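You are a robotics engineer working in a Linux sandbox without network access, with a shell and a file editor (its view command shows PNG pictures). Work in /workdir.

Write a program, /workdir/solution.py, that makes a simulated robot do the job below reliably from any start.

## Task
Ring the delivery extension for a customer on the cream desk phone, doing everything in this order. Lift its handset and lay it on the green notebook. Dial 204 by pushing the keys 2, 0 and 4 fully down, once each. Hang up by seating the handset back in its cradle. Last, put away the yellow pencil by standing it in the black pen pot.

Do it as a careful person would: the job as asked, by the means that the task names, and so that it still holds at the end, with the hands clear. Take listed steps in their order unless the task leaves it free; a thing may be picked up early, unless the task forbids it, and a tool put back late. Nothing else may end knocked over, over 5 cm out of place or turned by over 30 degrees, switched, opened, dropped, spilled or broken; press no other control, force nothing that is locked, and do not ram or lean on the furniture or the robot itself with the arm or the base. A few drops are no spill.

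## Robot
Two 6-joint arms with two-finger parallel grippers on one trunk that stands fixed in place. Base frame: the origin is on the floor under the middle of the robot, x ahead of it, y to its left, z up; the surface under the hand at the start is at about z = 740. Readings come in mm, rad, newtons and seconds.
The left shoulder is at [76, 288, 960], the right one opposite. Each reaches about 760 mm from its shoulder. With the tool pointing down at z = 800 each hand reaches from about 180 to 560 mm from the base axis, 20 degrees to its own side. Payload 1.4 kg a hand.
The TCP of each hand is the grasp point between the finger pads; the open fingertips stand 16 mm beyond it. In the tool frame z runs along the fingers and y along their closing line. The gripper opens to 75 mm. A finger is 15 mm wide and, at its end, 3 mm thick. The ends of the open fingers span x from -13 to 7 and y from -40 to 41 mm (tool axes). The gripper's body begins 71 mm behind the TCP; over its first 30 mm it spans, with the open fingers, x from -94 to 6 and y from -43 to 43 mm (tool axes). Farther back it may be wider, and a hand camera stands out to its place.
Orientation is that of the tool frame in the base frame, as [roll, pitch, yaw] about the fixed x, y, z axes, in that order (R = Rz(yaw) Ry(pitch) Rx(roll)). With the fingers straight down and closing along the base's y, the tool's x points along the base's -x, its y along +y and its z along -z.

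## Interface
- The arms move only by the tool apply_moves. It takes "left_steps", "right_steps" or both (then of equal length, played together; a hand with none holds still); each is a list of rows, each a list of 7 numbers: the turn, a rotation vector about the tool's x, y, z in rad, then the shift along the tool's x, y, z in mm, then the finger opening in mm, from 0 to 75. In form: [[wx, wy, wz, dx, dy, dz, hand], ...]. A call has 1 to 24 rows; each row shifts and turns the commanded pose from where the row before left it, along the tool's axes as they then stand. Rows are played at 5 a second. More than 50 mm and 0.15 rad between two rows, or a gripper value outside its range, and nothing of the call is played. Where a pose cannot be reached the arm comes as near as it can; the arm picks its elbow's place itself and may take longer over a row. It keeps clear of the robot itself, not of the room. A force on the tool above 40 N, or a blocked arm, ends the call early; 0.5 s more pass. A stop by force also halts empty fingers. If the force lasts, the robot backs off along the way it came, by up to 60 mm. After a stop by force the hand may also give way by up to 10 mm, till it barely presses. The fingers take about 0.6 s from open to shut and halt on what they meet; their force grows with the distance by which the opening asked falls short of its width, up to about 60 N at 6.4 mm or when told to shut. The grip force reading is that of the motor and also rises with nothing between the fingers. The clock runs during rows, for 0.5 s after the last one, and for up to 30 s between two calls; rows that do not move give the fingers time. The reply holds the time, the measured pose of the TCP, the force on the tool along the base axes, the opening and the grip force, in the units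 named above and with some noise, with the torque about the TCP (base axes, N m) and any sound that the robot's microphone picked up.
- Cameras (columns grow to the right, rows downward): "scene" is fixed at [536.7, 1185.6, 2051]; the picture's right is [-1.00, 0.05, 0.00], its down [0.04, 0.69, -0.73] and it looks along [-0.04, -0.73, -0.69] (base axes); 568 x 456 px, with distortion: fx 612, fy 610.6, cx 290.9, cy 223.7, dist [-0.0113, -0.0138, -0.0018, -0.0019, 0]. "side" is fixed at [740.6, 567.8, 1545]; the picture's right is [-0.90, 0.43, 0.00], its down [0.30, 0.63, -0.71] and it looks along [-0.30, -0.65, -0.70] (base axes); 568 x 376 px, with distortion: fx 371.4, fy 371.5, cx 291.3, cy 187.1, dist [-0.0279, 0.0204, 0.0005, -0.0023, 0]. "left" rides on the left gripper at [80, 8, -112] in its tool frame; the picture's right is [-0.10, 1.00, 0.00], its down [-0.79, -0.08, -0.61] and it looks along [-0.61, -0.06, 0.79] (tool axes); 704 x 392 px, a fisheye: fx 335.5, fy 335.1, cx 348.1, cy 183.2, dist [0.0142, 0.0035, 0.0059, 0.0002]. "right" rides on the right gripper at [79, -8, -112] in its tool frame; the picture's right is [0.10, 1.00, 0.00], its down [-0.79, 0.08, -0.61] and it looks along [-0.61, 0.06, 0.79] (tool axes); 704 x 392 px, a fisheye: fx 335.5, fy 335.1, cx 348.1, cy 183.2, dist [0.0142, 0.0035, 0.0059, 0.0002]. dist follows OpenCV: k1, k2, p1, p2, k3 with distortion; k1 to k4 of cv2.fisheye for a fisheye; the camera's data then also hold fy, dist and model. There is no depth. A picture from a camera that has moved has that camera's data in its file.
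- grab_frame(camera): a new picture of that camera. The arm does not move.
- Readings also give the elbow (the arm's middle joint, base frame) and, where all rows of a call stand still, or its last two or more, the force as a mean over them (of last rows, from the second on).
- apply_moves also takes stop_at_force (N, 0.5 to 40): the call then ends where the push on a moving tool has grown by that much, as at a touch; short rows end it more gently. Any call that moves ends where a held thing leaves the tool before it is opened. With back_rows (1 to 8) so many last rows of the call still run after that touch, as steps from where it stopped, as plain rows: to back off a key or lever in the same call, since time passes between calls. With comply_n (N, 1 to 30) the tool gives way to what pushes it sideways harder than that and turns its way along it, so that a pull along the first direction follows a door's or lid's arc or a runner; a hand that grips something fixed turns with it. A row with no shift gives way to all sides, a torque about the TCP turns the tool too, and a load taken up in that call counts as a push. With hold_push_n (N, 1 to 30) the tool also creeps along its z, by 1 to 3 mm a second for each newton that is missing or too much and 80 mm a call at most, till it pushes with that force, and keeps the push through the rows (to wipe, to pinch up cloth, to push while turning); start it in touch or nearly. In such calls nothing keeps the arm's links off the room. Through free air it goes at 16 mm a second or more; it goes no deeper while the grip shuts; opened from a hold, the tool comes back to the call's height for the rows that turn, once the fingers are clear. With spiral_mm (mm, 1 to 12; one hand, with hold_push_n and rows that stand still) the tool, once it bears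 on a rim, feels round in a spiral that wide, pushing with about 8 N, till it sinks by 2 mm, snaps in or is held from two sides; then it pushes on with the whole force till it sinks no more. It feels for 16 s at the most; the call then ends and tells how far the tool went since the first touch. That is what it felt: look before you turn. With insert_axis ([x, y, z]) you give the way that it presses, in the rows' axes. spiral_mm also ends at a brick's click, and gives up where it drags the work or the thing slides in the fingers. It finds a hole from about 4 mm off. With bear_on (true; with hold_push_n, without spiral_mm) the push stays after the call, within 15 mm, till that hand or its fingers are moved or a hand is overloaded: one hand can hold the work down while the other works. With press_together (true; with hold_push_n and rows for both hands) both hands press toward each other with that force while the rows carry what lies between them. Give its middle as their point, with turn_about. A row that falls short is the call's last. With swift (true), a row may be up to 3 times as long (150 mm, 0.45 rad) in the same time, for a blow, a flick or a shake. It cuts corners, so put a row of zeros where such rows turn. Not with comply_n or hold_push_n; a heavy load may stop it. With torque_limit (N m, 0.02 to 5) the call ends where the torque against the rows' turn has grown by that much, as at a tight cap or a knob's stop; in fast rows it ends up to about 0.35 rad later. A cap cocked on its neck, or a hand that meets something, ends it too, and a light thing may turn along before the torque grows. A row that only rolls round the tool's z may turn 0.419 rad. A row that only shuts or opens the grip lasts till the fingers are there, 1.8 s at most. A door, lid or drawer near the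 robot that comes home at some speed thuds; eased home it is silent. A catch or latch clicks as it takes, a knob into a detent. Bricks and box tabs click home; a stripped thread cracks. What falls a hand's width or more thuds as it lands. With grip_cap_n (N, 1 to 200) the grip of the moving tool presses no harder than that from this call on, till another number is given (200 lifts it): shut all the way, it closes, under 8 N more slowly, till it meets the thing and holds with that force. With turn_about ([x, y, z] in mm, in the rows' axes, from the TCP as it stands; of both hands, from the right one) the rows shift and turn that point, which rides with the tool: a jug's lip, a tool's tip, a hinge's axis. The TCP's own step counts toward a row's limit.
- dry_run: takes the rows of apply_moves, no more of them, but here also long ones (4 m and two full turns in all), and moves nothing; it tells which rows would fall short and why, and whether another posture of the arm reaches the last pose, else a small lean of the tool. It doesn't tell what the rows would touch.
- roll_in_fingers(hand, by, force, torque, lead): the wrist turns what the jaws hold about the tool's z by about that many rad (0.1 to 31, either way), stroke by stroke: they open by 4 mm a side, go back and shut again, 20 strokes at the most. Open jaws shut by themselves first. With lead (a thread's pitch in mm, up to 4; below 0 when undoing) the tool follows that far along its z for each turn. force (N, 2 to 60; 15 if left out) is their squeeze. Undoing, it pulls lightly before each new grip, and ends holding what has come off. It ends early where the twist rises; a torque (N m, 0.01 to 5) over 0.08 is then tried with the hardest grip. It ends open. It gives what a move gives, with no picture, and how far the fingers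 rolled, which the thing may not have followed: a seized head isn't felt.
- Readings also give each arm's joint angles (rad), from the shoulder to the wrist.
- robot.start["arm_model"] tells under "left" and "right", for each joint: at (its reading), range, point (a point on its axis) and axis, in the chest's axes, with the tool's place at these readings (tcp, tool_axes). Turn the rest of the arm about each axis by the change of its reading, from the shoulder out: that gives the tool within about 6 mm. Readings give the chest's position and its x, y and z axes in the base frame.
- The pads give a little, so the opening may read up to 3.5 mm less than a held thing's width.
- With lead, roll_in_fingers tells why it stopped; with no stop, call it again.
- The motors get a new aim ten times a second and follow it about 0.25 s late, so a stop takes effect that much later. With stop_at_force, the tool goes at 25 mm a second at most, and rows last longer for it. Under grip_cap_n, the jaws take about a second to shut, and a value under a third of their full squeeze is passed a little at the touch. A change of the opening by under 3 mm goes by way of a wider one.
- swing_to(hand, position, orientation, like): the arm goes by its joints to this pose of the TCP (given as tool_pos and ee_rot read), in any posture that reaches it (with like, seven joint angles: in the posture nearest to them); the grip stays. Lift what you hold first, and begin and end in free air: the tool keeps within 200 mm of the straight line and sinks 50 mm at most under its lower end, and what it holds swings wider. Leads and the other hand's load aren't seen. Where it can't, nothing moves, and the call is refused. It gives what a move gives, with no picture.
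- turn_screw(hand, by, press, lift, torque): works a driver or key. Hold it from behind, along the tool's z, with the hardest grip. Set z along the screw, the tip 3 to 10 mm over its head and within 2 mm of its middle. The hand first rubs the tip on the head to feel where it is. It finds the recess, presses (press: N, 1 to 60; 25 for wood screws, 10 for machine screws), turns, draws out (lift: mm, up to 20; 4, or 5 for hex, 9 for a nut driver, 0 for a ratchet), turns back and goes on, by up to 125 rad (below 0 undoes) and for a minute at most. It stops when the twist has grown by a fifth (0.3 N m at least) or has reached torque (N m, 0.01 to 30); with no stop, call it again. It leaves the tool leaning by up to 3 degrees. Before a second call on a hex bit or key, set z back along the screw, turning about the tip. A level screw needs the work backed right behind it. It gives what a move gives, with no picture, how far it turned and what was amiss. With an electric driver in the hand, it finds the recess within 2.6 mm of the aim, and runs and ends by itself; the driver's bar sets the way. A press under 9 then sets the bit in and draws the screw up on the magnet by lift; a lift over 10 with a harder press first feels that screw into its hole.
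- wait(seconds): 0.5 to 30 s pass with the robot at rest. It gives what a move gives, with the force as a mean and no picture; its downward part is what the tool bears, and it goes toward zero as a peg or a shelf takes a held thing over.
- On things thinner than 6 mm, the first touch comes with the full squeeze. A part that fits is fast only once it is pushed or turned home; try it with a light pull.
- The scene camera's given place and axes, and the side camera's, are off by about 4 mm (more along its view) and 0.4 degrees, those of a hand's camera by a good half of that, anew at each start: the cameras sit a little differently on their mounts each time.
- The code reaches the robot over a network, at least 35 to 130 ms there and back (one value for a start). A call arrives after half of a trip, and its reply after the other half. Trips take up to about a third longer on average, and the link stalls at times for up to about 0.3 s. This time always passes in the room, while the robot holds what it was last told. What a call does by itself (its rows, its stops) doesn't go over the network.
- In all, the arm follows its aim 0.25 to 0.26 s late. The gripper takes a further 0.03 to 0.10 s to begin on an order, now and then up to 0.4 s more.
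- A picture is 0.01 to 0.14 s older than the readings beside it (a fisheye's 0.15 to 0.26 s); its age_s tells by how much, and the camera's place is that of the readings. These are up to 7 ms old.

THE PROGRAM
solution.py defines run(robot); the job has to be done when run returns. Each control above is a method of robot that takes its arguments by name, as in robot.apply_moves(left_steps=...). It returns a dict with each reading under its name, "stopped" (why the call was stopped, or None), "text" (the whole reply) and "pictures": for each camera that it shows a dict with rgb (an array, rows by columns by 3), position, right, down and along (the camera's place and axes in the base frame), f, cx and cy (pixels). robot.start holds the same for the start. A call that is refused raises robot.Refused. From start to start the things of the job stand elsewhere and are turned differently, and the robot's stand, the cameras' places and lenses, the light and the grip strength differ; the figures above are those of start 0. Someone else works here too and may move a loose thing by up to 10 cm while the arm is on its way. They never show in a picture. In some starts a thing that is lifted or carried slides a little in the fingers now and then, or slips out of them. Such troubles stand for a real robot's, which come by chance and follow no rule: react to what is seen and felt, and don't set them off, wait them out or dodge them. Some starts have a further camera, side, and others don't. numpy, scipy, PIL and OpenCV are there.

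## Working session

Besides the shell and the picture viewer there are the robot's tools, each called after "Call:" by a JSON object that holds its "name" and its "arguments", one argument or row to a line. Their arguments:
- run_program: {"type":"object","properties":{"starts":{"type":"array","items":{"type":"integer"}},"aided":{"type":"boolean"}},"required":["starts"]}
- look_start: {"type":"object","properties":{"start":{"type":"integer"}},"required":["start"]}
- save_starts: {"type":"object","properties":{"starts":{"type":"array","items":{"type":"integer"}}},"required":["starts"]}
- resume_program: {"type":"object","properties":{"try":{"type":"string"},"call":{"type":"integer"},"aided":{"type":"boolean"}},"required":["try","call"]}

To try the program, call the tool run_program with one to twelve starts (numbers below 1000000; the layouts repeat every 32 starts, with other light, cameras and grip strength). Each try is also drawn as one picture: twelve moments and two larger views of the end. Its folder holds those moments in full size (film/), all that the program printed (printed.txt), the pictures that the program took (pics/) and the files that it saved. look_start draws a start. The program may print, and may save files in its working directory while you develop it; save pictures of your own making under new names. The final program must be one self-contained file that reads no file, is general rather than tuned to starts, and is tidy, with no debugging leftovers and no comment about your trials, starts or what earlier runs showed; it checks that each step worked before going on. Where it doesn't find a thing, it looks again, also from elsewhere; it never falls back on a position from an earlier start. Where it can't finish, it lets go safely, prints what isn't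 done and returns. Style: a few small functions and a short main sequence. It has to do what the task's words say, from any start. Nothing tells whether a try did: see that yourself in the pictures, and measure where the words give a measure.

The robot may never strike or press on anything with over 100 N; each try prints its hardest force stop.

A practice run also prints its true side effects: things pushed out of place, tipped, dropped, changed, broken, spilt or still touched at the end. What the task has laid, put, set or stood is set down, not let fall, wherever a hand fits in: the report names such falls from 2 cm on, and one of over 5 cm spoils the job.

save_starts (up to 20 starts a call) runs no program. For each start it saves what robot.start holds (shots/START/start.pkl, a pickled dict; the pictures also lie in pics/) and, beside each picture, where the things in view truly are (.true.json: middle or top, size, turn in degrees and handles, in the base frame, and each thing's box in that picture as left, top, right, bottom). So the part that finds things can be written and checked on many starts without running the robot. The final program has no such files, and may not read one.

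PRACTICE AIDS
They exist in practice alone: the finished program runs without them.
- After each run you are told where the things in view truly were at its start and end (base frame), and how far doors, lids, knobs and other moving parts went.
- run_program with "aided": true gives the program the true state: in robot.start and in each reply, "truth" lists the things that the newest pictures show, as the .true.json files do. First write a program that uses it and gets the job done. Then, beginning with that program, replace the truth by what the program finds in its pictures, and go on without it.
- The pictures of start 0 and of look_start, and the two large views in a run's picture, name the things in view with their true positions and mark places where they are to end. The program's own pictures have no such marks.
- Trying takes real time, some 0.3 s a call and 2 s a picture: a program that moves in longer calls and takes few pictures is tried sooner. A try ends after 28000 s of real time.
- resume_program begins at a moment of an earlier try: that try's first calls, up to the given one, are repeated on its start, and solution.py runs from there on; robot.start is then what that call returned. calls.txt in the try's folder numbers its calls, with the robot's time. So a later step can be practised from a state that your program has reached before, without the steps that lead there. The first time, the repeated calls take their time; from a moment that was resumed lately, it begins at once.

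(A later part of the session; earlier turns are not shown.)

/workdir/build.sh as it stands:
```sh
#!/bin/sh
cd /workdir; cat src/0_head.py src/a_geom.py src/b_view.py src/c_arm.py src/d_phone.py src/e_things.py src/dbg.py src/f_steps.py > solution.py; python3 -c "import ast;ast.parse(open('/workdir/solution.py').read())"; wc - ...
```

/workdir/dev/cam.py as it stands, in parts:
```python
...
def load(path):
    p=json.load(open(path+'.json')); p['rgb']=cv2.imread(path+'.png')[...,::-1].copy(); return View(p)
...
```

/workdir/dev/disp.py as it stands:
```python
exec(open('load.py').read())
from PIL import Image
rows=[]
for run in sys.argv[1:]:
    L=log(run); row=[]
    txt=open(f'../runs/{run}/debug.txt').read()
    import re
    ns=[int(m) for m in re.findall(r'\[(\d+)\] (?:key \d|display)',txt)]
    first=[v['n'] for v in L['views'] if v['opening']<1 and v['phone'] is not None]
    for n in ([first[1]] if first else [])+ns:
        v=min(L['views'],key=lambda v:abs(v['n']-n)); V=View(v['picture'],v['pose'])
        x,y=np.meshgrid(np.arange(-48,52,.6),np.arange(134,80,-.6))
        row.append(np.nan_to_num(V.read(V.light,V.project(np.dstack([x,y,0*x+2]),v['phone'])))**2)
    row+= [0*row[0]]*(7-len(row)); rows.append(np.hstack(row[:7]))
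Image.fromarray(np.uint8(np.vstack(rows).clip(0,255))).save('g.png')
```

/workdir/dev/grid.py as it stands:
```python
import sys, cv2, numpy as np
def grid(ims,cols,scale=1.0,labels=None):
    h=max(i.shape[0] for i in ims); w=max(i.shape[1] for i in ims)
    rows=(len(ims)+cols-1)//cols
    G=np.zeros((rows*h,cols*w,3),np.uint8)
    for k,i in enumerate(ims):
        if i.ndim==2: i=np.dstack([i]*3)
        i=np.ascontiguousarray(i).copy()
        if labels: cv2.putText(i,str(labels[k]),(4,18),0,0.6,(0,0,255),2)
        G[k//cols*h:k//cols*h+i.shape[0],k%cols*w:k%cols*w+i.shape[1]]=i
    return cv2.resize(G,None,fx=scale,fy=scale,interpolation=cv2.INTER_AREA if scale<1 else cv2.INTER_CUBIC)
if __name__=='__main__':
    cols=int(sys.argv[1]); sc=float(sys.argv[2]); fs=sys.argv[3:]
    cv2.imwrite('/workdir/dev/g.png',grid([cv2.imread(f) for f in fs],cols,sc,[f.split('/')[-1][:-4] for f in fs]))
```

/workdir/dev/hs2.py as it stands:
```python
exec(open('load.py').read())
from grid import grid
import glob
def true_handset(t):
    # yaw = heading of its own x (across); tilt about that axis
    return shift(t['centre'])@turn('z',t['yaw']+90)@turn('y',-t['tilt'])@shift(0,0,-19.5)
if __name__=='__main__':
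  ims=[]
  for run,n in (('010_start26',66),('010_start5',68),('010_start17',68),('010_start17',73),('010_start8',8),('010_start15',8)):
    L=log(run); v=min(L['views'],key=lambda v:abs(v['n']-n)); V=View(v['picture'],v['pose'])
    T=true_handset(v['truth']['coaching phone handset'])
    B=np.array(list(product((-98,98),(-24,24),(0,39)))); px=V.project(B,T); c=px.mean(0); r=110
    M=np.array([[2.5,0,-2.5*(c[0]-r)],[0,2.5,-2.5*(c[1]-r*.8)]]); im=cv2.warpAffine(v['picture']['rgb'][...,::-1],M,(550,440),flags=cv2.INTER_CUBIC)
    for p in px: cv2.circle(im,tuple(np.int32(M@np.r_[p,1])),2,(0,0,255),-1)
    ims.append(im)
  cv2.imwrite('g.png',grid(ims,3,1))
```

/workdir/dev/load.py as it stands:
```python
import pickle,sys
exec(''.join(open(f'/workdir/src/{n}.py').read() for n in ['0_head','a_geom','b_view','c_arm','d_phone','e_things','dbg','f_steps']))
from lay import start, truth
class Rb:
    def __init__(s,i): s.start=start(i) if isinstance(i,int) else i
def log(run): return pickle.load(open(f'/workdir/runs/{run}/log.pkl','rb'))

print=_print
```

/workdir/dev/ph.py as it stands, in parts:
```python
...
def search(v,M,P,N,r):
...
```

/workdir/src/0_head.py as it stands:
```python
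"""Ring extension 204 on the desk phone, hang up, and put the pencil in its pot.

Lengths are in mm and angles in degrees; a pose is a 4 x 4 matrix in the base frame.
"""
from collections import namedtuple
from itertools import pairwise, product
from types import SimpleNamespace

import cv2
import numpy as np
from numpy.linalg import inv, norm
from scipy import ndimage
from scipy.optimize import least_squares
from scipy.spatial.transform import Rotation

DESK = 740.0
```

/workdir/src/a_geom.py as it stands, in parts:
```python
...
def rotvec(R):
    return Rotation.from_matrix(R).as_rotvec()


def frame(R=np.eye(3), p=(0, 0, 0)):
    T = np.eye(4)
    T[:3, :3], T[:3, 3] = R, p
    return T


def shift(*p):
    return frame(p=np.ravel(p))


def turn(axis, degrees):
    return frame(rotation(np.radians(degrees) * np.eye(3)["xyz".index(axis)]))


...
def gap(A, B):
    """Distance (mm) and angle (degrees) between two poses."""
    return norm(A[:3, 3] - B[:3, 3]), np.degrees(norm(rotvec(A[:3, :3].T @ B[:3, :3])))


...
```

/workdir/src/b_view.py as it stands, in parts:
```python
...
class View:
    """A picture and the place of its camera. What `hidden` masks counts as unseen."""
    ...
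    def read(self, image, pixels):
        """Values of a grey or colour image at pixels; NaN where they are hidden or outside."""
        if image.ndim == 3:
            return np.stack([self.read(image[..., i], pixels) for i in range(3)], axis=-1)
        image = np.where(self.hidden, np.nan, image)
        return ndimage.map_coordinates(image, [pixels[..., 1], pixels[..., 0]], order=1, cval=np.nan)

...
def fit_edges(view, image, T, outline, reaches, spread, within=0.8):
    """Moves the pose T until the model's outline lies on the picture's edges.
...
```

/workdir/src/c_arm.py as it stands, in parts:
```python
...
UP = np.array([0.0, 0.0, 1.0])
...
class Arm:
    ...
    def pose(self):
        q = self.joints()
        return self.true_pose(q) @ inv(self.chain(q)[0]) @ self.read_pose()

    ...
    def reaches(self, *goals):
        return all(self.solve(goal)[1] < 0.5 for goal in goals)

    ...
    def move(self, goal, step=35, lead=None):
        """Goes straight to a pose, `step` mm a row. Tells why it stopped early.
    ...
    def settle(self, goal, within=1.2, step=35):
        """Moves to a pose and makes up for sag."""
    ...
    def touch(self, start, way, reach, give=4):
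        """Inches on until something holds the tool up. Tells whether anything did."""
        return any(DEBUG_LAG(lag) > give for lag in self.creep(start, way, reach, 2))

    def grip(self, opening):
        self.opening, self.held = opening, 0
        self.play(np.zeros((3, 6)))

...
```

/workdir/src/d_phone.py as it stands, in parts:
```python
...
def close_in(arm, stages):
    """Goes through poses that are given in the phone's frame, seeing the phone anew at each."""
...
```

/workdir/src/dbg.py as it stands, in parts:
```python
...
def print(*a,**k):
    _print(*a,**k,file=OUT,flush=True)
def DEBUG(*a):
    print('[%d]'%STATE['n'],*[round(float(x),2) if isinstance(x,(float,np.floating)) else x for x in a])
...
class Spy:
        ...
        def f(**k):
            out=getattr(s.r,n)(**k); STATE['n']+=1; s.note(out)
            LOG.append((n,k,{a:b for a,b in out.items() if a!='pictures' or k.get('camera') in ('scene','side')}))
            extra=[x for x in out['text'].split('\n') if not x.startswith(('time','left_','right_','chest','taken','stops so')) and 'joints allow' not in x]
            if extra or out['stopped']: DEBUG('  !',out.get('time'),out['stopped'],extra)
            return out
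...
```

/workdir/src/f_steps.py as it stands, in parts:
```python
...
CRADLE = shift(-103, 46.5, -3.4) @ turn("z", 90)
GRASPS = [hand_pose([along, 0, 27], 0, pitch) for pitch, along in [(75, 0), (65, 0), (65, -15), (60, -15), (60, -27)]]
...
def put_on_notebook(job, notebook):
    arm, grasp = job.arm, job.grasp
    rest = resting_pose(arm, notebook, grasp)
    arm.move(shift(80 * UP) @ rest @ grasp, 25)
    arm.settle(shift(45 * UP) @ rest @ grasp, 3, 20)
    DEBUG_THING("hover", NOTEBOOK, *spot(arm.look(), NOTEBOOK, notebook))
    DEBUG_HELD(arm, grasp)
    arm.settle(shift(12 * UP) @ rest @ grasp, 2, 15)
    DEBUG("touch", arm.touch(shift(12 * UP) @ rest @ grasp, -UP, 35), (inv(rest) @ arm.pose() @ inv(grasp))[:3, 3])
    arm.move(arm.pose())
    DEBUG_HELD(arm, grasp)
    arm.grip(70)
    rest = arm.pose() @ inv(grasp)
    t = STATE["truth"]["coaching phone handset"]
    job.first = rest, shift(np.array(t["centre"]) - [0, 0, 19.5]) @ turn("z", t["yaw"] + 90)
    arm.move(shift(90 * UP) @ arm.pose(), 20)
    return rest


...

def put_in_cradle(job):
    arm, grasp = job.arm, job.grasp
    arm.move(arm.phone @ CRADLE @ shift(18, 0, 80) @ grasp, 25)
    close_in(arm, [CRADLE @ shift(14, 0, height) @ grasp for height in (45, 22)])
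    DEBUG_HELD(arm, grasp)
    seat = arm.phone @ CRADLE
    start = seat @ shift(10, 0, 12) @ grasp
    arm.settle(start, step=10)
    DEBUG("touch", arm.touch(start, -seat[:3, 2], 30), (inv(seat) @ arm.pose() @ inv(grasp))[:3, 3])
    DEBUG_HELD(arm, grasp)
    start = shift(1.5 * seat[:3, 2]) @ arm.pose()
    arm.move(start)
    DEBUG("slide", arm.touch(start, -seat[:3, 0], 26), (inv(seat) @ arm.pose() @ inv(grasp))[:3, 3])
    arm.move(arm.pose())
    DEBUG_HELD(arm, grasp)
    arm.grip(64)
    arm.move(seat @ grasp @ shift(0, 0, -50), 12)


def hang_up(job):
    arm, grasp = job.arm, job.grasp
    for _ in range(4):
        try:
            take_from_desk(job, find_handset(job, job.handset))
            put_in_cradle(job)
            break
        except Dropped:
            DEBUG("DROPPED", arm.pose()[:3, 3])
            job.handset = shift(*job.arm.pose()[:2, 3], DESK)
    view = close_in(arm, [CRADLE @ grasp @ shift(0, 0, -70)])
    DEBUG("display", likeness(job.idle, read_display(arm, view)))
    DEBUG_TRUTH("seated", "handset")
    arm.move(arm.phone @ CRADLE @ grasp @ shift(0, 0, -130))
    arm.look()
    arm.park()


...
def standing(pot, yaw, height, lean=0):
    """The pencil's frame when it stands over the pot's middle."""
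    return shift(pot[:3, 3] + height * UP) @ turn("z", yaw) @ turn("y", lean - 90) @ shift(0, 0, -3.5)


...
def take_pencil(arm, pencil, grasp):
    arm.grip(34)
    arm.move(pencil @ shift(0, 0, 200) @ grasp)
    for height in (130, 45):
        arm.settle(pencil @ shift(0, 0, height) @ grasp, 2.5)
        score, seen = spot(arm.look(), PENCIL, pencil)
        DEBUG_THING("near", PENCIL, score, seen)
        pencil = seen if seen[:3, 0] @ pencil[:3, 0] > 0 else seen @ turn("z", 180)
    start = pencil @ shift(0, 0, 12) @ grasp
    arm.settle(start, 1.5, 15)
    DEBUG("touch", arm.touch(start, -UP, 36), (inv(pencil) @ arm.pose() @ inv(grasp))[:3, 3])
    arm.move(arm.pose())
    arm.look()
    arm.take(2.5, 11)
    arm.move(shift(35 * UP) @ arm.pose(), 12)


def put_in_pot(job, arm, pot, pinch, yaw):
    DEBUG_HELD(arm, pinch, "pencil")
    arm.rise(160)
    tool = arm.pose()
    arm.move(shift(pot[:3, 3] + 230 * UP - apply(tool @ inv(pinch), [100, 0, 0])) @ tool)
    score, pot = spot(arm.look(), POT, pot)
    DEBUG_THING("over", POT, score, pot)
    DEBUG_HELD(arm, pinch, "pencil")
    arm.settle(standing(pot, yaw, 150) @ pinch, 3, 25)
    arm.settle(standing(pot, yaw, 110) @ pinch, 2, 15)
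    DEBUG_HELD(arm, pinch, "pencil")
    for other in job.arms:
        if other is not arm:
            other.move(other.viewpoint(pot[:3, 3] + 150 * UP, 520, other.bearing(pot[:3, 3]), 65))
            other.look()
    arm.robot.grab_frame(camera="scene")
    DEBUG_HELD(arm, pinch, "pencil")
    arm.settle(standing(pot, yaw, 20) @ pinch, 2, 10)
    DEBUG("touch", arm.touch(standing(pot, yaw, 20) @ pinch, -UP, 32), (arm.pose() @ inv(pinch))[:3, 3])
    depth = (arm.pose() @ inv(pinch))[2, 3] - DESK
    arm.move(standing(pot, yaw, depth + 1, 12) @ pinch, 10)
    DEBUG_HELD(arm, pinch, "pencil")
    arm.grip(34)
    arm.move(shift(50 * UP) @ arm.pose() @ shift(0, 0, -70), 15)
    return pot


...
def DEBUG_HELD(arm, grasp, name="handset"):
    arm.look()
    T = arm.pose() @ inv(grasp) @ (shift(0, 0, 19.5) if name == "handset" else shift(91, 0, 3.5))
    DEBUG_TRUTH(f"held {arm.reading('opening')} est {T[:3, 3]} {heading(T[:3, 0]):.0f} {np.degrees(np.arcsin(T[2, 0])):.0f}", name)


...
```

View /workdir/dev/g.png

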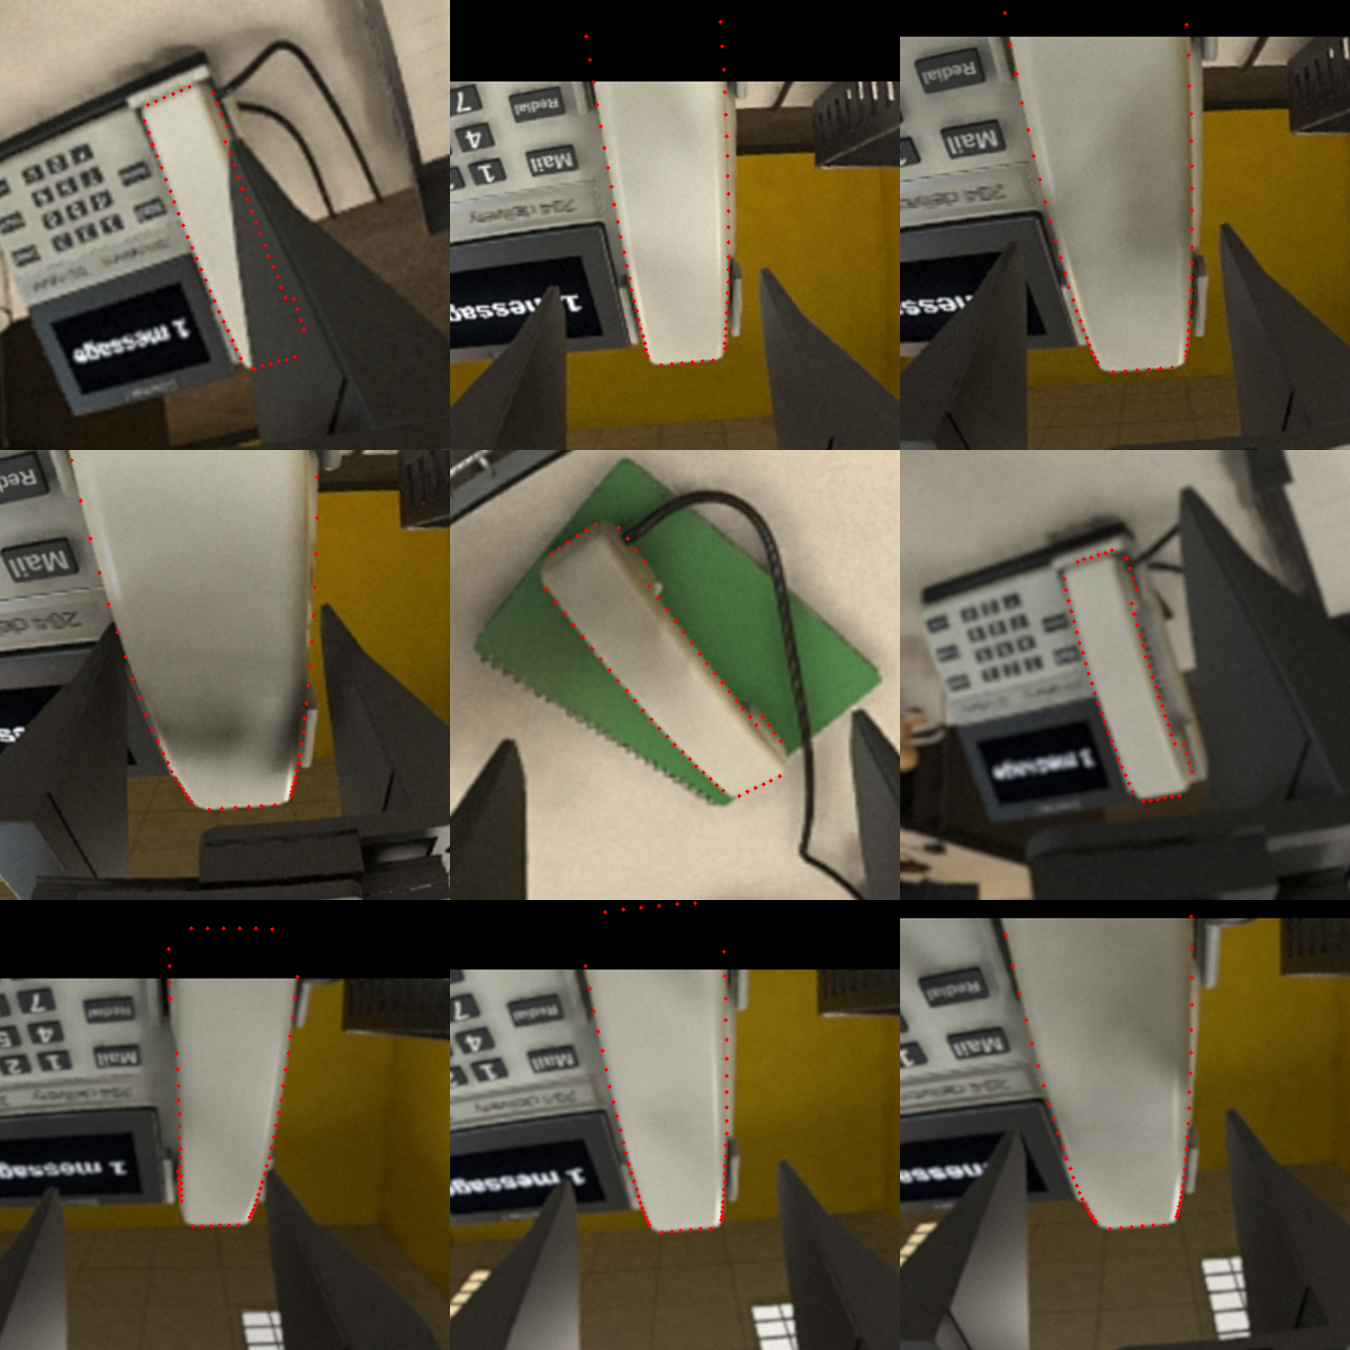

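```bash
cd /workdir/dev && cat > hs4.py <<'E'
exec(open('hs2.py').read().split("if __name__")[0])
import re,time
def handset_outline(eye):
    """Each point of the outline is the upper or the lower edge of the handset, whichever the eye sees farther out."""
    pairs, normals = [], []
    for side in (1, -1):
        for x in np.linspace(-88, 88, 23):
            top = 38.5 - 13.6 * (x / 98) ** 2
            pairs.append([(x, side * 21.8, top), (x, side * 23.8, 7) if abs(x) > 58 else (x, side * 21.8, top - 10.7)])
            normals.append((0, side, 0))
        for y in np.linspace(-15, 15, 8):
            pairs.append([(side * 97.3, y, 28), (side * 97.3, y, 7)])
            normals.append((side, 0, 0))
    pairs, normals = np.array(pairs), np.array(normals)
    outward = np.arctan2(np.sum((pairs - eye) * normals[:, None], axis=2), eye[2] - pairs[..., 2])
    return pairs[np.arange(len(pairs)), outward.argmax(axis=1)], normals, np.cross(normals, UP)
def fit_held(V,T0):
    img=np.sqrt(V.rgb)
    fits=[fit_edges(V,img,T0@shift(dx,0,27+dz)@turn('y',p)@shift(0,0,-27),handset_outline,(8,5,3,2),(.7,6,.7,12,1,6),1.0) for dx,dz,p in [(0,0,0),(12,0,0),(-12,0,0),(0,0,8),(0,0,-8),(0,-8,0)]]
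    return max(fits,key=lambda f:f[1]),fits
if __name__=='__main__':
 for run in sorted(glob.glob('../runs/009*')+glob.glob('../runs/010*')):
    L=pickle.load(open(run+'/log.pkl','rb')); txt=open(run+'/debug.txt').read()
    held=[int(x) for x in re.findall(r'\[(\d+)\] held 41',txt)]
    q=re.search(r'at grasp',txt)
    for v in L['views']:
        if v['n'] in (held[0],held[2],held[5]):
            V=View(v['picture'],v['pose']); V.hidden=v['hidden']; Tt=true_handset(v['truth']['coaching phone handset'])
            if v['n']==held[0]:
                g=min(GRASPS,key=lambda g:sum(gap(v['phone']@CRADLE@g,v['tool'])))
            T0=v['tool']@inv(g); t=time.time(); (T,ag,seen),fits=fit_held(V,T0); t=time.time()-t
            def d(T): D=shift(0,0,-19.5)@inv(T0)@T@shift(0,0,19.5); return np.r_[D[:3,3],np.degrees(rotvec(D[:3,:3]))[1]]
            print(run[8:],v['n'],ag,seen,'fit',d(T),'truth',d(Tt),[int(f[1]) for f in fits],round(t,1))
E
python3 hs4.py
```

```text
009_start0 34 21 22 fit [4.  0.2 2.8 1.5] truth [-6.7 -2.3  6.2  0. ] [21, 16, 12, 10, 14, 13] 0.3
009_start0 44 13 16 fit [-1.5 -0.4 -1.2 -4.5] truth [-3.9  1.8  3.6 -4.9] [10, 11, 11, 13, 11, 11] 0.2
009_start0 168 25 25 fit [ -5.9   0.7 -12.    1. ] truth [-6.9 -2.3 -9.3  0.5] [22, 20, 25, 24, 17, 24] 0.2
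009_start4 41 24 27 fit [ 1.8  1.9  1.2 -0.3] truth [ 1.2  1.7 -3.1  0.1] [22, 20, 16, 0, 0, 24] 0.3
009_start4 52 25 27 fit [ 1.3  1.7 -4.3 -1.1] truth [ 2.1  0.7 -3.3 -1.2] [22, 11, 25, 0, 17, 13] 0.2
009_start4 168 27 27 fit [ 2.5  1.6 -7.8  2.6] truth [ -5.2   0.  -11.    2.1] [21, 0, 24, 0, 18, 27] 0.2
010_start1 33 23 25 fit [13.4 -0.1  2.6  3. ] truth [-2.4 -2.4  2.8 -0. ] [21, 23, 11, 10, 12, 22] 0.3
010_start1 45 13 22 fit [-12.2   0.2   1.3  -3.1] truth [ 2.4  1.4  2.6 -1.1] [12, 10, 13, 13, 12, 10] 0.2
010_start1 166 23 24 fit [3.2 0.  2.9 1.4] truth [-2.3 -2.5  2.9  0.4] [22, 23, 13, 7, 17, 18] 0.3
010_start10 30 24 25 fit [14.2  0.8  1.   2.9] truth [-2.8  1.8  2.5 -0. ] [24, 15, 23, 14, 14, 16] 0.3
010_start10 42 17 25 fit [5.8 0.7 0.6 0.1] truth [-1.9 -0.9  5.3 -1. ] [16, 15, 12, 14, 17, 14] 0.2
010_start10 172 26 26 fit [4.  1.  1.5 0.8] truth [-4.2  0.4  3.8  0.5] [23, 25, 22, 16, 26, 24] 0.3
010_start15 30 18 25 fit [-6.1  0.3 -1.  -0.3] truth [-2.2  3.3 -5.3  0.6] [17, 0, 18, 0, 10, 0] 0.2
010_start15 42 19 33 fit [23.6  1.3  5.7 -1.9] truth [-2.2  0.8 -2.3 -0.2] [14, 8, 9, 0, 19, 12] 0.3
010_start15 176 18 25 fit [  4.3   0.3 -10.    4.5] truth [ -8.3   3.6 -14.2   2.8] [13, 0, 12, 0, 0, 18] 0.2
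010_start17 35 22 26 fit [ 2.4 -0.3  1.8  0.3] truth [-4.1 -2.5  2.9  0.4] [22, 22, 9, 10, 9, 8] 0.3
010_start17 45 16 26 fit [31.5 -0.4 -0.4  2.1] truth [-3.2  0.3  2.8 -1.3] [15, 13, 15, 16, 11, 14] 0.3
010_start17 183 23 23 fit [-11.9  -0.4   0.8  -2.5] truth [-4.6 -2.3  3.6  0.8] [23, 23, 21, 21, 11, 23] 0.3
010_start26 32 20 25 fit [10.7 -2.9  3.7  1.9] truth [0.1 0.5 1.7 0.1] [7, 20, 15, 10, 0, 9] 0.3
010_start26 44 23 26 fit [11.3 -3.4  1.5  0.3] truth [ 1.8  0.7  4.5 -1. ] [15, 23, 13, 20, 12, 22] 0.3
010_start26 194 23 24 fit [-3.9 -3.1  1.4 -1.1] truth [ 0.6  2.8  0.1 -0. ] [22, 22, 23, 11, 15, 19] 0.3
010_start3 32 23 24 fit [ 6.6 -0.1  3.   2.3] truth [-2.4 -0.9  1.3 -0.1] [22, 23, 16, 11, 15, 10] 0.3
010_start3 44 14 22 fit [-3.5 -0.6  0.5 -0.9] truth [-1.8  0.   1.2 -1.1] [14, 14, 13, 14, 14, 14] 0.3
010_start3 190 23 23 fit [ 1.6 -0.3  1.3  1.9] truth [-3.7 -1.1  1.2  1.2] [23, 13, 20, 22, 19, 22] 0.2
010_start5 35 22 25 fit [ 8.8 -1.3  4.5  4.6] truth [-3.  -1.1  0.7  0.4] [19, 22, 8, 7, 13, 8] 0.3
010_start5 45 14 23 fit [ 2.2 -2.6  0.2 -0.5] truth [-1.4 -1.8  0.3 -0.8] [14, 14, 12, 13, 12, 14] 0.2
010_start5 183 21 21 fit [-8.  -1.7  0.7 -0.6] truth [-3.4 -1.3 -1.9 -0.1] [21, 13, 19, 21, 13, 20] 0.3
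010_start8 35 22 22 fit [-0.1 -0.2  1.6  1. ] truth [-5.5 -2.   3.2  0.4] [22, 16, 18, 9, 15, 21] 0.3
010_start8 45 15 22 fit [-1.5 -0.5 -0.1 -0.6] truth [-2.   1.4  2.3 -0.7] [14, 13, 12, 15, 13, 14] 0.3
010_start8 159 25 27 fit [ 9.5 -1.   2.2  3.2] truth [-5.2 -1.9  3.8  1.1] [21, 25, 12, 13, 15, 22] 0.2
```

```bash
cd /workdir && python3 - <<'E'
p='src/f_steps.py'; s=open(p).read()
s=s.replace('''    arm.settle(shift(12 * UP) @ rest @ grasp, 2, 15)
    DEBUG("touch", arm.touch(shift(12 * UP) @ rest @ grasp, -UP, 35)''','''    DEBUG("touch", arm.touch(shift(25 * UP) @ rest @ grasp, -UP, 48)''')
old=s[s.index('def put_in_cradle('):s.index('def hang_up(')]
s=s.replace(old,'''def put_in_cradle(job):
    arm, grasp = job.arm, job.grasp
    arm.move(arm.phone @ CRADLE @ shift(18, 0, 80) @ grasp, 25)
    close_in(arm, [CRADLE @ shift(14, 0, 50) @ grasp])
    for along, aside in [(14, 0), (22, 3), (22, -3), (14, 0)]:
        close_in(arm, [CRADLE @ shift(along, aside, 24) @ grasp])
        seat = arm.phone @ CRADLE
        arm.settle(seat @ shift(along, aside, 24) @ grasp)
        DEBUG_HELD(arm, grasp)
        arm.touch(seat @ shift(along, aside, 17) @ grasp, -seat[:3, 2], 32)
        place = (inv(seat) @ arm.pose() @ inv(grasp))[:3, 3]
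        DEBUG("touch", place)
        DEBUG_HELD(arm, grasp)
        if place[2] < 5:
            break
    start = shift(1.5 * seat[:3, 2]) @ arm.pose()
    arm.move(start)
    DEBUG("slide", arm.touch(shift(-4 * seat[:3, 0]) @ start, -seat[:3, 0], along + 4), (inv(seat) @ arm.pose() @ inv(grasp))[:3, 3])
    arm.move(arm.pose())
    DEBUG_HELD(arm, grasp)
    arm.grip(64)
    arm.move(seat @ grasp @ shift(0, 0, -50), 12)


''')
s=s.replace('''    start = pencil @ shift(0, 0, 12) @ grasp
    arm.settle(start, 1.5, 15)
    DEBUG("touch", arm.touch(start, -UP, 36)''','''    arm.settle(pencil @ shift(0, 0, 24) @ grasp, 1.5, 15)
    DEBUG("touch", arm.touch(pencil @ shift(0, 0, 16) @ grasp, -UP, 40)''')
old=s[s.index('    for other in job.arms:'):s.index('    arm.grip(34)\n    arm.move(shift(50')]
s=s.replace(old,'''    arm.settle(standing(pot, yaw, 45) @ pinch, 2, 10)
    DEBUG("touch", arm.touch(standing(pot, yaw, 22) @ pinch, -UP, 36), (arm.pose() @ inv(pinch))[:3, 3])
    upright = shift(UP) @ arm.pose()
    foot = shift((upright @ inv(pinch))[:3, 3]) @ frame(pot[:3, :3])
    leans = [foot @ turn(axis, angle) @ inv(foot) @ upright for axis in "xy" for angle in (19, -19)]
    leans.sort(key=lambda T: -T[:3, 3] @ upright[:3, 2])
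    arm.settle(next((T for T in leans if arm.reaches(T)), upright), 3, 10)
    DEBUG_HELD(arm, pinch, "pencil")
''')
open(p,'w').write(s)
E
./build.sh
```

```text
1001 solution.py
```

Call:
{"name": "run_program", "arguments": {
  "starts": [1,5,15,26],
  "aided": true
}}

```text
start 1: the program ran to its end; ended at 317 s after 313 calls; force stops 0; side effects: none; picture: runs/011_start1/film.png
truly, at the start (base frame, mm): coaching phone handset middle [681.0, 39.0, 856.0], turned -90.0 degrees; notebook middle [388.0, 127.0, 746.0], turned -70.0 degrees; coaching phone two key middle [676.0, -64.0, 823.0], slid to 0.0 (shut 0.0, open 2.0); coaching phone zero key middle [641.0, -64.0, 780.0], slid to 0.0 (shut 0.0, open 2.0); coaching phone four key middle [665.0, -43.0, 809.0], slid to 0.0 (shut 0.0, open 2.0); coaching phone cradle top [696.0, 39.0, 844.0], turned -90.0 degrees; pencil middle [350.0, -141.0, 743.0], turned 180.0 degrees; pen pot middle [423.0, -236.0, 787.0], turned -25.0 degrees; ballpoint middle [421.0, -211.0, 805.0], turned 65.0 degrees; ballpoint middle [402.0, -251.0, 805.0], turned 65.0 degrees; mug middle [590.0, -220.0, 787.0], turned 20.0 degrees; sponge middle [560.0, -360.0, 756.0]; coaching phone speaker key middle [641.0, -119.0, 780.0], slid to 0.0 (shut 0.0, open 2.0); coaching phone mute key middle [658.0, -119.0, 801.0], slid to 0.0 (shut 0.0, open 2.0); coaching phone hash key middle [641.0, -85.0, 780.0], slid to 0.0 (shut 0.0, open 2.0); coaching phone nine key middle [653.0, -85.0, 795.0], slid to 0.0 (shut 0.0, open 2.0)
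truly, at the end (base frame, mm): coaching phone handset middle [681.0, 35.0, 856.0], turned -90.0 degrees; notebook middle [388.0, 127.0, 746.0], turned -70.0 degrees; coaching phone two key middle [677.0, -64.0, 823.0], slid to 0.0 (shut 0.0, open 2.0); coaching phone zero key middle [641.0, -64.0, 780.0], slid to 0.0 (shut 0.0, open 2.0); coaching phone four key middle [665.0, -43.0, 809.0], slid to 0.0 (shut 0.0, open 2.0); coaching phone cradle top [696.0, 39.0, 844.0], turned -90.0 degrees; pencil middle [443.0, -250.0, 818.0], turned 119.0 degrees; pen pot middle [428.0, -238.0, 787.0], turned -24.0 degrees; ballpoint middle [412.0, -255.0, 803.0], turned 66.0 degrees; ballpoint middle [429.0, -215.0, 803.0], turned 66.0 degrees; sponge middle [560.0, -360.0, 756.0]; mug middle [590.0, -220.0, 787.0], turned 20.0 degrees
truly, parts that move: coaching phone two key slides from 0 (shut) to 2 (open) mm: 0 at the start, 0 to 1.5 on the way, 0 at the end; coaching phone zero key slides from 0 (shut) to 2 (open) mm: 0 at the start, 0 to 1.5 on the way, 0 at the end; coaching phone four key slides from 0 (shut) to 2 (open) mm: 0 at the start, 0 to 1.5 on the way, 0 at the end; coaching phone speaker key slides from 0 (shut) to 2 (open) mm: 0 at the start, 0 to 0 on the way, 0 at the end; coaching phone mute key slides from 0 (shut) to 2 (open) mm: 0 at the start, 0 to 0 on the way, 0 at the end; coaching phone hash key slides from 0 (shut) to 2 (open) mm: 0 at the start, 0 to 0 on the way, 0 at the end; coaching phone nine key slides from 0 (shut) to 2 (open) mm: 0 at the start, 0 to 0 on the way, 0 at the end; coaching phone redial key slides from 0 (shut) to 2 (open) mm: 0 at the start, 0 to 0 on the way, 0 at the end

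start 5: the program ran to its end; ended at 325 s after 308 calls; force stops 0; side effects: none; picture: runs/011_start5/film.png
truly, at the start (base frame, mm): coaching phone handset middle [681.0, 89.0, 856.0], turned -90.0 degrees; notebook middle [390.0, 212.0, 746.0], turned 179.0 degrees; coaching phone two key middle [676.0, -14.0, 823.0], slid to 0.0 (shut 0.0, open 2.0); coaching phone zero key middle [641.0, -14.0, 780.0], slid to 0.0 (shut 0.0, open 2.0); coaching phone four key middle [665.0, 7.0, 809.0], slid to 0.0 (shut 0.0, open 2.0); coaching phone cradle top [696.0, 89.0, 844.0], turned -90.0 degrees; pencil middle [350.0, -91.0, 743.0], turned 180.0 degrees; pen pot middle [421.0, -159.0, 787.0], turned 21.0 degrees; ballpoint middle [401.0, -143.0, 805.0], turned 111.0 degrees; ballpoint middle [418.0, -184.0, 805.0], turned 111.0 degrees; mug middle [590.0, -170.0, 787.0], turned 20.0 degrees
truly, at the end (base frame, mm): coaching phone handset middle [681.0, 89.0, 856.0], turned -90.0 degrees; notebook middle [390.0, 212.0, 746.0], turned 179.0 degrees; coaching phone two key middle [677.0, -14.0, 823.0], slid to 0.0 (shut 0.0, open 2.0); coaching phone zero key middle [641.0, -14.0, 780.0], slid to 0.0 (shut 0.0, open 2.0); coaching phone four key middle [665.0, 7.0, 809.0], slid to 0.0 (shut 0.0, open 2.0); coaching phone cradle top [697.0, 89.0, 844.0], turned -90.0 degrees; pencil middle [442.0, -152.0, 818.0], turned 112.0 degrees; pen pot middle [424.0, -158.0, 787.0], turned 22.0 degrees; ballpoint middle [421.0, -183.0, 805.0], turned 112.0 degrees; ballpoint middle [405.0, -142.0, 805.0], turned 112.0 degrees; sponge middle [560.0, -310.0, 756.0]; mug middle [590.0, -170.0, 787.0], turned 20.0 degrees
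truly, parts that move: coaching phone two key slides from 0 (shut) to 2 (open) mm: 0 at the start, 0 to 1.5 on the way, 0 at the end; coaching phone zero key slides from 0 (shut) to 2 (open) mm: 0 at the start, 0 to 1.5 on the way, 0 at the end; coaching phone four key slides from 0 (shut) to 2 (open) mm: 0 at the start, 0 to 1.5 on the way, 0 at the end; coaching phone redial key slides from 0 (shut) to 2 (open) mm: 0 at the start, 0 to 0 on the way, 0 at the end; coaching phone star key slides from 0 (shut) to 2 (open) mm: 0 at the start, 0 to 0 on the way, 0 at the end; coaching phone seven key slides from 0 (shut) to 2 (open) mm: 0 at the start, 0 to 0 on the way, 0 at the end; coaching phone mail key slides from 0 (shut) to 2 (open) mm: 0 at the start, 0 to 0 on the way, 0 at the end; coaching phone eight key slides from 0 (shut) to 2 (open) mm: 0 at the start, 0 to 0 on the way, 0 at the end

start 15: the program ran to its end; ended at 331 s after 306 calls; force stops 0; side effects: none; picture: runs/011_start15/film.png
truly, at the start (base frame, mm): coaching phone handset middle [731.0, -11.0, 856.0], turned -90.0 degrees; notebook middle [398.0, 103.0, 746.0], turned 94.0 degrees; coaching phone two key middle [726.0, -114.0, 823.0], slid to 0.0 (shut 0.0, open 2.0); coaching phone zero key middle [691.0, -114.0, 780.0], slid to 0.0 (shut 0.0, open 2.0); coaching phone four key middle [715.0, -93.0, 809.0], slid to 0.0 (shut 0.0, open 2.0); coaching phone cradle top [746.0, -11.0, 844.0], turned -90.0 degrees; pencil middle [400.0, -191.0, 743.0], turned 180.0 degrees; pen pot middle [475.0, -366.0, 787.0], turned 31.0 degrees; ballpoint middle [453.0, -354.0, 805.0], turned 121.0 degrees; ballpoint middle [476.0, -391.0, 805.0], turned 121.0 degrees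; mug middle [640.0, -270.0, 787.0], turned 20.0 degrees
truly, at the end (base frame, mm): coaching phone handset middle [731.0, -14.0, 856.0], turned -90.0 degrees; notebook middle [398.0, 103.0, 746.0], turned 94.0 degrees; coaching phone two key middle [726.0, -114.0, 823.0], slid to 0.0 (shut 0.0, open 2.0); coaching phone zero key middle [691.0, -114.0, 780.0], slid to 0.0 (shut 0.0, open 2.0); coaching phone four key middle [715.0, -93.0, 809.0], slid to 0.0 (shut 0.0, open 2.0); coaching phone cradle top [746.0, -11.0, 844.0], turned -90.0 degrees; pencil middle [496.0, -365.0, 818.0], turned 66.0 degrees; pen pot middle [475.0, -366.0, 787.0], turned 31.0 degrees; ballpoint middle [453.0, -354.0, 805.0], turned 121.0 degrees; ballpoint middle [476.0, -391.0, 805.0], turned 121.0 degrees
truly, parts that move: coaching phone two key slides from 0 (shut) to 2 (open) mm: 0 at the start, 0 to 1.5 on the way, 0 at the end; coaching phone zero key slides from 0 (shut) to 2 (open) mm: 0 at the start, 0 to 1.5 on the way, 0 at the end; coaching phone four key slides from 0 (shut) to 2 (open) mm: 0 at the start, 0 to 1.5 on the way, 0 at the end; coaching phone hash key slides from 0 (shut) to 2 (open) mm: 0 at the start, 0 to 0 on the way, 0 at the end; coaching phone speaker key slides from 0 (shut) to 2 (open) mm: 0 at the start, 0 to 0 on the way, 0 at the end; coaching phone star key slides from 0 (shut) to 2 (open) mm: 0 at the start, 0 to 0 on the way, 0 at the end; coaching phone nine key slides from 0 (shut) to 2 (open) mm: 0 at the start, 0 to 0 on the way, 0 at the end; coaching phone eight key slides from 0 (shut) to 2 (open) mm: 0 at the start, 0 to 0 on the way, 0 at the end

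start 26: the program ran to its end; ended at 325 s after 303 calls; force stops 0; side effects: none; picture: runs/011_start26/film.png
truly, at the start (base frame, mm): coaching phone handset middle [731.0, 39.0, 856.0], turned -90.0 degrees; notebook middle [476.0, 204.0, 746.0], turned -33.0 degrees; coaching phone two key middle [726.0, -64.0, 823.0], slid to 0.0 (shut 0.0, open 2.0); coaching phone zero key middle [691.0, -64.0, 780.0], slid to 0.0 (shut 0.0, open 2.0); coaching phone four key middle [715.0, -43.0, 809.0], slid to 0.0 (shut 0.0, open 2.0); coaching phone cradle top [746.0, 39.0, 844.0], turned -90.0 degrees; pencil middle [400.0, -141.0, 743.0], turned 180.0 degrees; pen pot middle [491.0, -153.0, 787.0], turned -152.0 degrees; ballpoint middle [492.0, -128.0, 805.0], turned -62.0 degrees; ballpoint middle [512.0, -167.0, 805.0], turned -62.0 degrees
truly, at the end (base frame, mm): coaching phone handset middle [731.0, 38.0, 856.0], turned -90.0 degrees; notebook middle [476.0, 204.0, 746.0], turned -33.0 degrees; coaching phone two key middle [727.0, -64.0, 823.0], slid to 0.0 (shut 0.0, open 2.0); coaching phone zero key middle [691.0, -64.0, 780.0], slid to 0.0 (shut 0.0, open 2.0); coaching phone four key middle [715.0, -43.0, 809.0], slid to 0.0 (shut 0.0, open 2.0); coaching phone cradle top [746.0, 39.0, 844.0], turned -90.0 degrees; pencil middle [502.0, -137.0, 816.0], turned 126.0 degrees; pen pot middle [491.0, -153.0, 787.0], turned -152.0 degrees; ballpoint middle [512.0, -167.0, 805.0], turned -62.0 degrees; ballpoint middle [490.0, -125.0, 805.0], turned -63.0 degrees
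truly, parts that move: coaching phone two key slides from 0 (shut) to 2 (open) mm: 0 at the start, 0 to 1.5 on the way, 0 at the end; coaching phone zero key slides from 0 (shut) to 2 (open) mm: 0 at the start, 0 to 1.5 on the way, 0 at the end; coaching phone four key slides from 0 (shut) to 2 (open) mm: 0 at the start, 0 to 1.5 on the way, 0 at the end; coaching phone redial key slides from 0 (shut) to 2 (open) mm: 0 at the start, 0 to 0 on the way, 0 at the end; coaching phone star key slides from 0 (shut) to 2 (open) mm: 0 at the start, 0 to 0 on the way, 0 at the end; coaching phone mail key slides from 0 (shut) to 2 (open) mm: 0 at the start, 0 to 0 on the way, 0 at the end; coaching phone seven key slides from 0 (shut) to 2 (open) mm: 0 at the start, 0 to 0 on the way, 0 at the end; coaching phone speaker key slides from 0 (shut) to 2 (open) mm: 0 at the start, 0 to 0 on the way, 0 at the end
```

```bash
cd /workdir && for i in 1 15; do echo "== $i"; grep -E "align|push|back|pointer|held|touch|slide|DROP|seated|stowed|  ! |display|key " runs/011_start$i/debug.txt | sed -E 's/\] +push/]p/' | cut -c1-130; done; cd dev;  python3 disp.py 011_start1 011_start5 011_start15 011_start26
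```

```text
== 1
[6] align left 75 78 [ 0.5  0.3 -1.3]
[12] align right 44 78 [ 1.3 -0.6 -0.2]
[15] align right 78 78 [ 1.2 -0.6 -0.2]
[53] held 41.5 est [684.3  38.9 855.3] -1 50 handset ([681.0, 38.0, 856.0], -90.0, 50)
[57] held 41.5 est [636.   41.1 907.6] -2 48 handset ([633.0, 42.0, 908.0], -90.0, 49)
[67] held 41.5 est [385.3 120.7 815.3] 4 0 handset ([386.0, 121.0, 818.0], -85.0, 1)
-0.8 1.0 1.5 1.7 1.2 0.8 1.6 2.2 1.5 1.1 1.3 1.1 0.4 1.9 3.8 5.5 [84] touch True [ 0.3 -1.6 -1.5]
[87] held 41.5 est [385.8 119.1 771.2] 4 -0 handset ([387.0, 120.0, 774.0], -85.0, 1)
[110] pointer 2 [0.56, 0.19, -0.8]
[117]p 0.02 [ 0.  -0.2  5.5] 0.37
[118]p -0.15 [ 0.5 -0.5  3.8] 4.87
[119]p 0.45 [-0.1  0.   2.9] 6.65
[120]p 0.59 [-0.1  0.9  1.6] 7.6
[121]   ! 128.3 None ['heard: click']
[121]p 1.11 [-0.1  0.8  0.6] 7.7
[122]p 2.4 [0.1 0.8 0.4] 7.87
[123]p 3.4 [-0.3  0.8 -0.1] 8.7
[124]p 4.68 [-0.3  0.7 -0.3] 9.36
[125]  back [ 0.8 -2.8  5.2]
[129] key 2 4 0.39
[129] pointer 0 [0.49, 0.19, -0.85]
[136]p 0.47 [0.3 2.4 6. ] 3.7
[137]p 1.13 [0.4 2.9 5.1] 5.87
[138]p 1.31 [-0.2  3.4  3.8] 4.75
[139]p 1.53 [-0.1  3.4  2.5] 5.1
[140]p 1.45 [-0.4  2.9  0.9] 6.22
[141]   ! 144.8 None ['heard: click']
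[141]p 2.46 [-0.5  2.9  0.5] 6.86
[142]p 3.89 [-0.6  2.8  0.4] 7.6
[143]p 4.41 [-0.5  2.6 -0.6] 10.27
[144]p 5.76 [-0.5  2.7 -0.7] 8.15
[145]  back [ 0.1 -2.3  7.1]
[149] key 0 4 0.5
[149] pointer 4 [0.56, 0.2, -0.81]
[156]p 0.6 [-1.5  0.9  6.1] 9.09
[157]p -0.0 [-1.6  0.6  4. ] 5.67
[158]p 1.13 [-1.5  0.7  3.6] 6.06
[159]p 1.06 [-2.2  0.9  2.1] 5.54
[160]   ! 161.2 None ['heard: click']
[160]p 1.24 [-2.5  1.4  0.7] 6.14
[161]p 2.54 [-2.6  1.3  0.5] 6.54
[162]p 3.11 [-2.4  1.4 -0.4] 7.43
[163]p 4.19 [-2.5  1.3 -0.8] 9.74
[164]  back [-1.  -2.4  7.3]
[167] key 4 4 0.55
[183] held 41.5 est [385.  118.7 769.8] 4 0 handset ([387.0, 119.0, 773.0], -85.0, 0)
[200] held 41.5 est [676.5  40.4 882.1] -1 50 handset ([673.0, 38.0, 882.0], -90.0, 49)
-3.3 -2.3 -2.3 -2.3 -2.5 [207]   ! 209.1 None ['heard: click']
-2.2 -1.4 0.7 1.7 3.3 4.3 [212] touch [21.8 -1.8 -0.7]
[214] held 41.5 est [700.5  38.8 872.6] -0 51 handset ([697.0, 36.0, 875.0], -90.0, 50)
1.9 2.4 3.7 2.8 3.3 5.0 [222] slide True [11.5 -2.1  1.4]
[225] held 41.5 est [692.6  40.5 865.6] -0 51 handset ([689.0, 39.0, 866.0], -90.0, 50)
[233] display 0.98
[233] seated handset ([681.0, 35.0, 856.0], -90.0, 50)
-0.1 -0.1 -0.3 0.3 0.2 0.7 2.5 4.5 [268] touch True [ 1.4 -0.3  4.5]
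[275] held 5.4 est [ 346.8 -142.5  779.8] 90 0 pencil ([349.0, -141.0, 774.0], -180.0, 90)
[281] held 5.4 est [ 420.5 -250.6  961.9] 93 4 pencil ([420.0, -246.0, 959.0], -175.0, 94)
[286] held 5.4 est [ 423.  -240.6  942.4] -155 90 pencil ([422.0, -241.0, 944.0], 126.0, 179)
0.3 -0.2 0.1 -0.4 1.1 -0.2 0.2 0.7 0.0 1.8 2.4 3.9 6.0 [302] touch True [ 432.2 -239.5  742.3]
[305] held 5.4 est [ 455.8 -253.2  831.6] -29 72 pencil ([456.0, -253.0, 833.0], 126.0, 162)
[311] stowed pencil ([443.0, -250.0, 818.0], 119.0, 143)
== 15
[6] align left 77 78 [-0.6  0.4 -2.5]
[12] align right 78 78 [ 4.6 -1.3 -2. ]
[51] held 41.8 est [728.6 -14.6 854.5] -1 50 handset ([731.0, -11.0, 856.0], -90.0, 50)
[55] held 41.8 est [684.1 -12.6 900.9] -3 48 handset ([687.0, -7.0, 902.0], -90.0, 48)
[62] held 41.8 est [391.8 105.3 816.2] -10 -0 handset ([394.0, 106.0, 815.0], -99.0, 1)
0.2 1.2 0.4 0.4 -0.3 0.7 0.9 0.8 1.0 1.0 0.6 1.3 2.4 3.4 4.9 [78] touch True [ 4.1 -1.   0.4]
[81] held 41.8 est [397.7 101.9 773.8] -10 1 handset ([401.0, 104.0, 773.0], -98.0, 1)
[100] pointer 2 [0.7, 0.19, -0.69]
[108]p -0.09 [-0.2 -1.   5.4] 5.6
[109]p 0.69 [-0.6 -0.9  4.7] 6.58
[110]p 0.64 [-0.7 -0.3  3.1] 7.32
[111]p 0.07 [-1.  -0.1  1.1] 11.2
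[112]   ! 127.1 None ['heard: click']
[112]p 0.48 [-1.2  0.3 -0. ] 7.7
[113]p 1.41 [-1.3  0.3 -0.6] 9.11
[114]p 2.58 [-1.   0.1 -0.9] 8.71
[115]p 3.71 [-0.7  0.2 -1.3] 13.46
[116]  back [ 0.  -5.3  4.1]
[120] key 2 4 0.4
[120] pointer 0 [0.56, 0.18, -0.81]
[127]p 0.15 [ 0.8 -1.2  5.7] 7.63
[128]p 0.74 [0.  1.8 4.7] 6.47
[129]p 0.61 [-0.   1.7  3.1] 6.67
[130]p 0.33 [0.1 1.9 1.3] 7.35
[131]   ! 144.2 None ['heard: click']
[131]p 1.14 [0.  1.8 0.6] 8.0
[132]p 2.12 [0.3 2.  0.1] 6.87
[133]p 3.19 [ 0.3  2.  -0.3] 7.69
[134]p 4.56 [ 0.1  1.8 -0.4] 10.27
[135]  back [-0.4 -5.7  6.5]
[138] key 0 4 0.4
[138] pointer 4 [0.63, 0.19, -0.75]
[148]p 0.2 [-0.4  0.6  5.7] 7.73
[149]p 1.03 [-0.5  1.1  5. ] 10.96
[150]p -0.21 [-0.6  0.1  2.3] 8.38
[151]p -0.06 [-0.6  0.2  0.9] 7.45
[152]   ! 163.5 None ['heard: click']
[152]p 0.85 [-0.7  0.2  0.4] 8.54
[153]p 2.29 [-0.4  0.1  0.3] 8.2
[154]p 2.96 [-0.7 -0.  -0.5] 9.89
[155]p 4.26 [-0.9 -0.3 -0.7] 14.74
[156]  back [-0.  -5.4  5.3]
[160] key 4 4 0.99
[175] held 41.8 est [397.9 101.9 773. ] -9 1 handset ([401.0, 104.0, 772.0], -98.0, 0)
[192] held 41.8 est [718.5 -14.6 882.2] 0 50 handset ([722.0, -10.0, 880.0], -89.0, 48)
-2.9 -1.6 -1.8 -1.7 -1.3 [199]   ! 214.5 None ['heard: click']
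-0.7 0.8 1.6 2.9 4.2 [203] touch [22.2 -2.3  1.5]
[205] held 41.8 est [740.9 -16.9 874.9] 1 51 handset ([744.0, -14.0, 874.0], -89.0, 49)
0.2 0.8 0.9 2.4 1.4 2.6 1.9 3.5 [215] slide False [ 6.  -2.8  3.6]
[218] held 41.8 est [729.3 -16.7 863.6] 1 51 handset ([733.0, -12.0, 861.0], -89.0, 49)
[227] display 0.99
[227] seated handset ([731.0, -14.0, 856.0], -90.0, 50)
-2.0 -0.5 0.3 0.1 0.0 0.5 2.4 4.3 [259] touch True [-0.1  0.2  4.4]
[266] held 5.8 est [ 395.2 -201.6  779.4] 87 -0 pencil ([397.0, -193.0, 774.0], 178.0, 90)
[272] held 5.4 est [ 471.1 -386.3  968.9] 89 1 pencil ([471.0, -377.0, 965.0], 179.0, 91)
[277] held 5.4 est [ 473.1 -372.   940.4] -104 90 pencil ([470.0, -373.0, 947.0], 51.0, 179)
-2.3 -1.3 0.4 0.5 0.6 -0.2 0.3 0.1 -0.1 0.0 0.1 0.0 1.8 3.6 5.4 [294] touch True [ 482.9 -371.4  737.7]
[297] held 5.4 est [ 504.1 -357.1  825.7] 30 72 pencil ([505.0, -358.0, 832.0], 52.0, 161)
[304] stowed pencil ([496.0, -365.0, 818.0], 66.0, 143)
```

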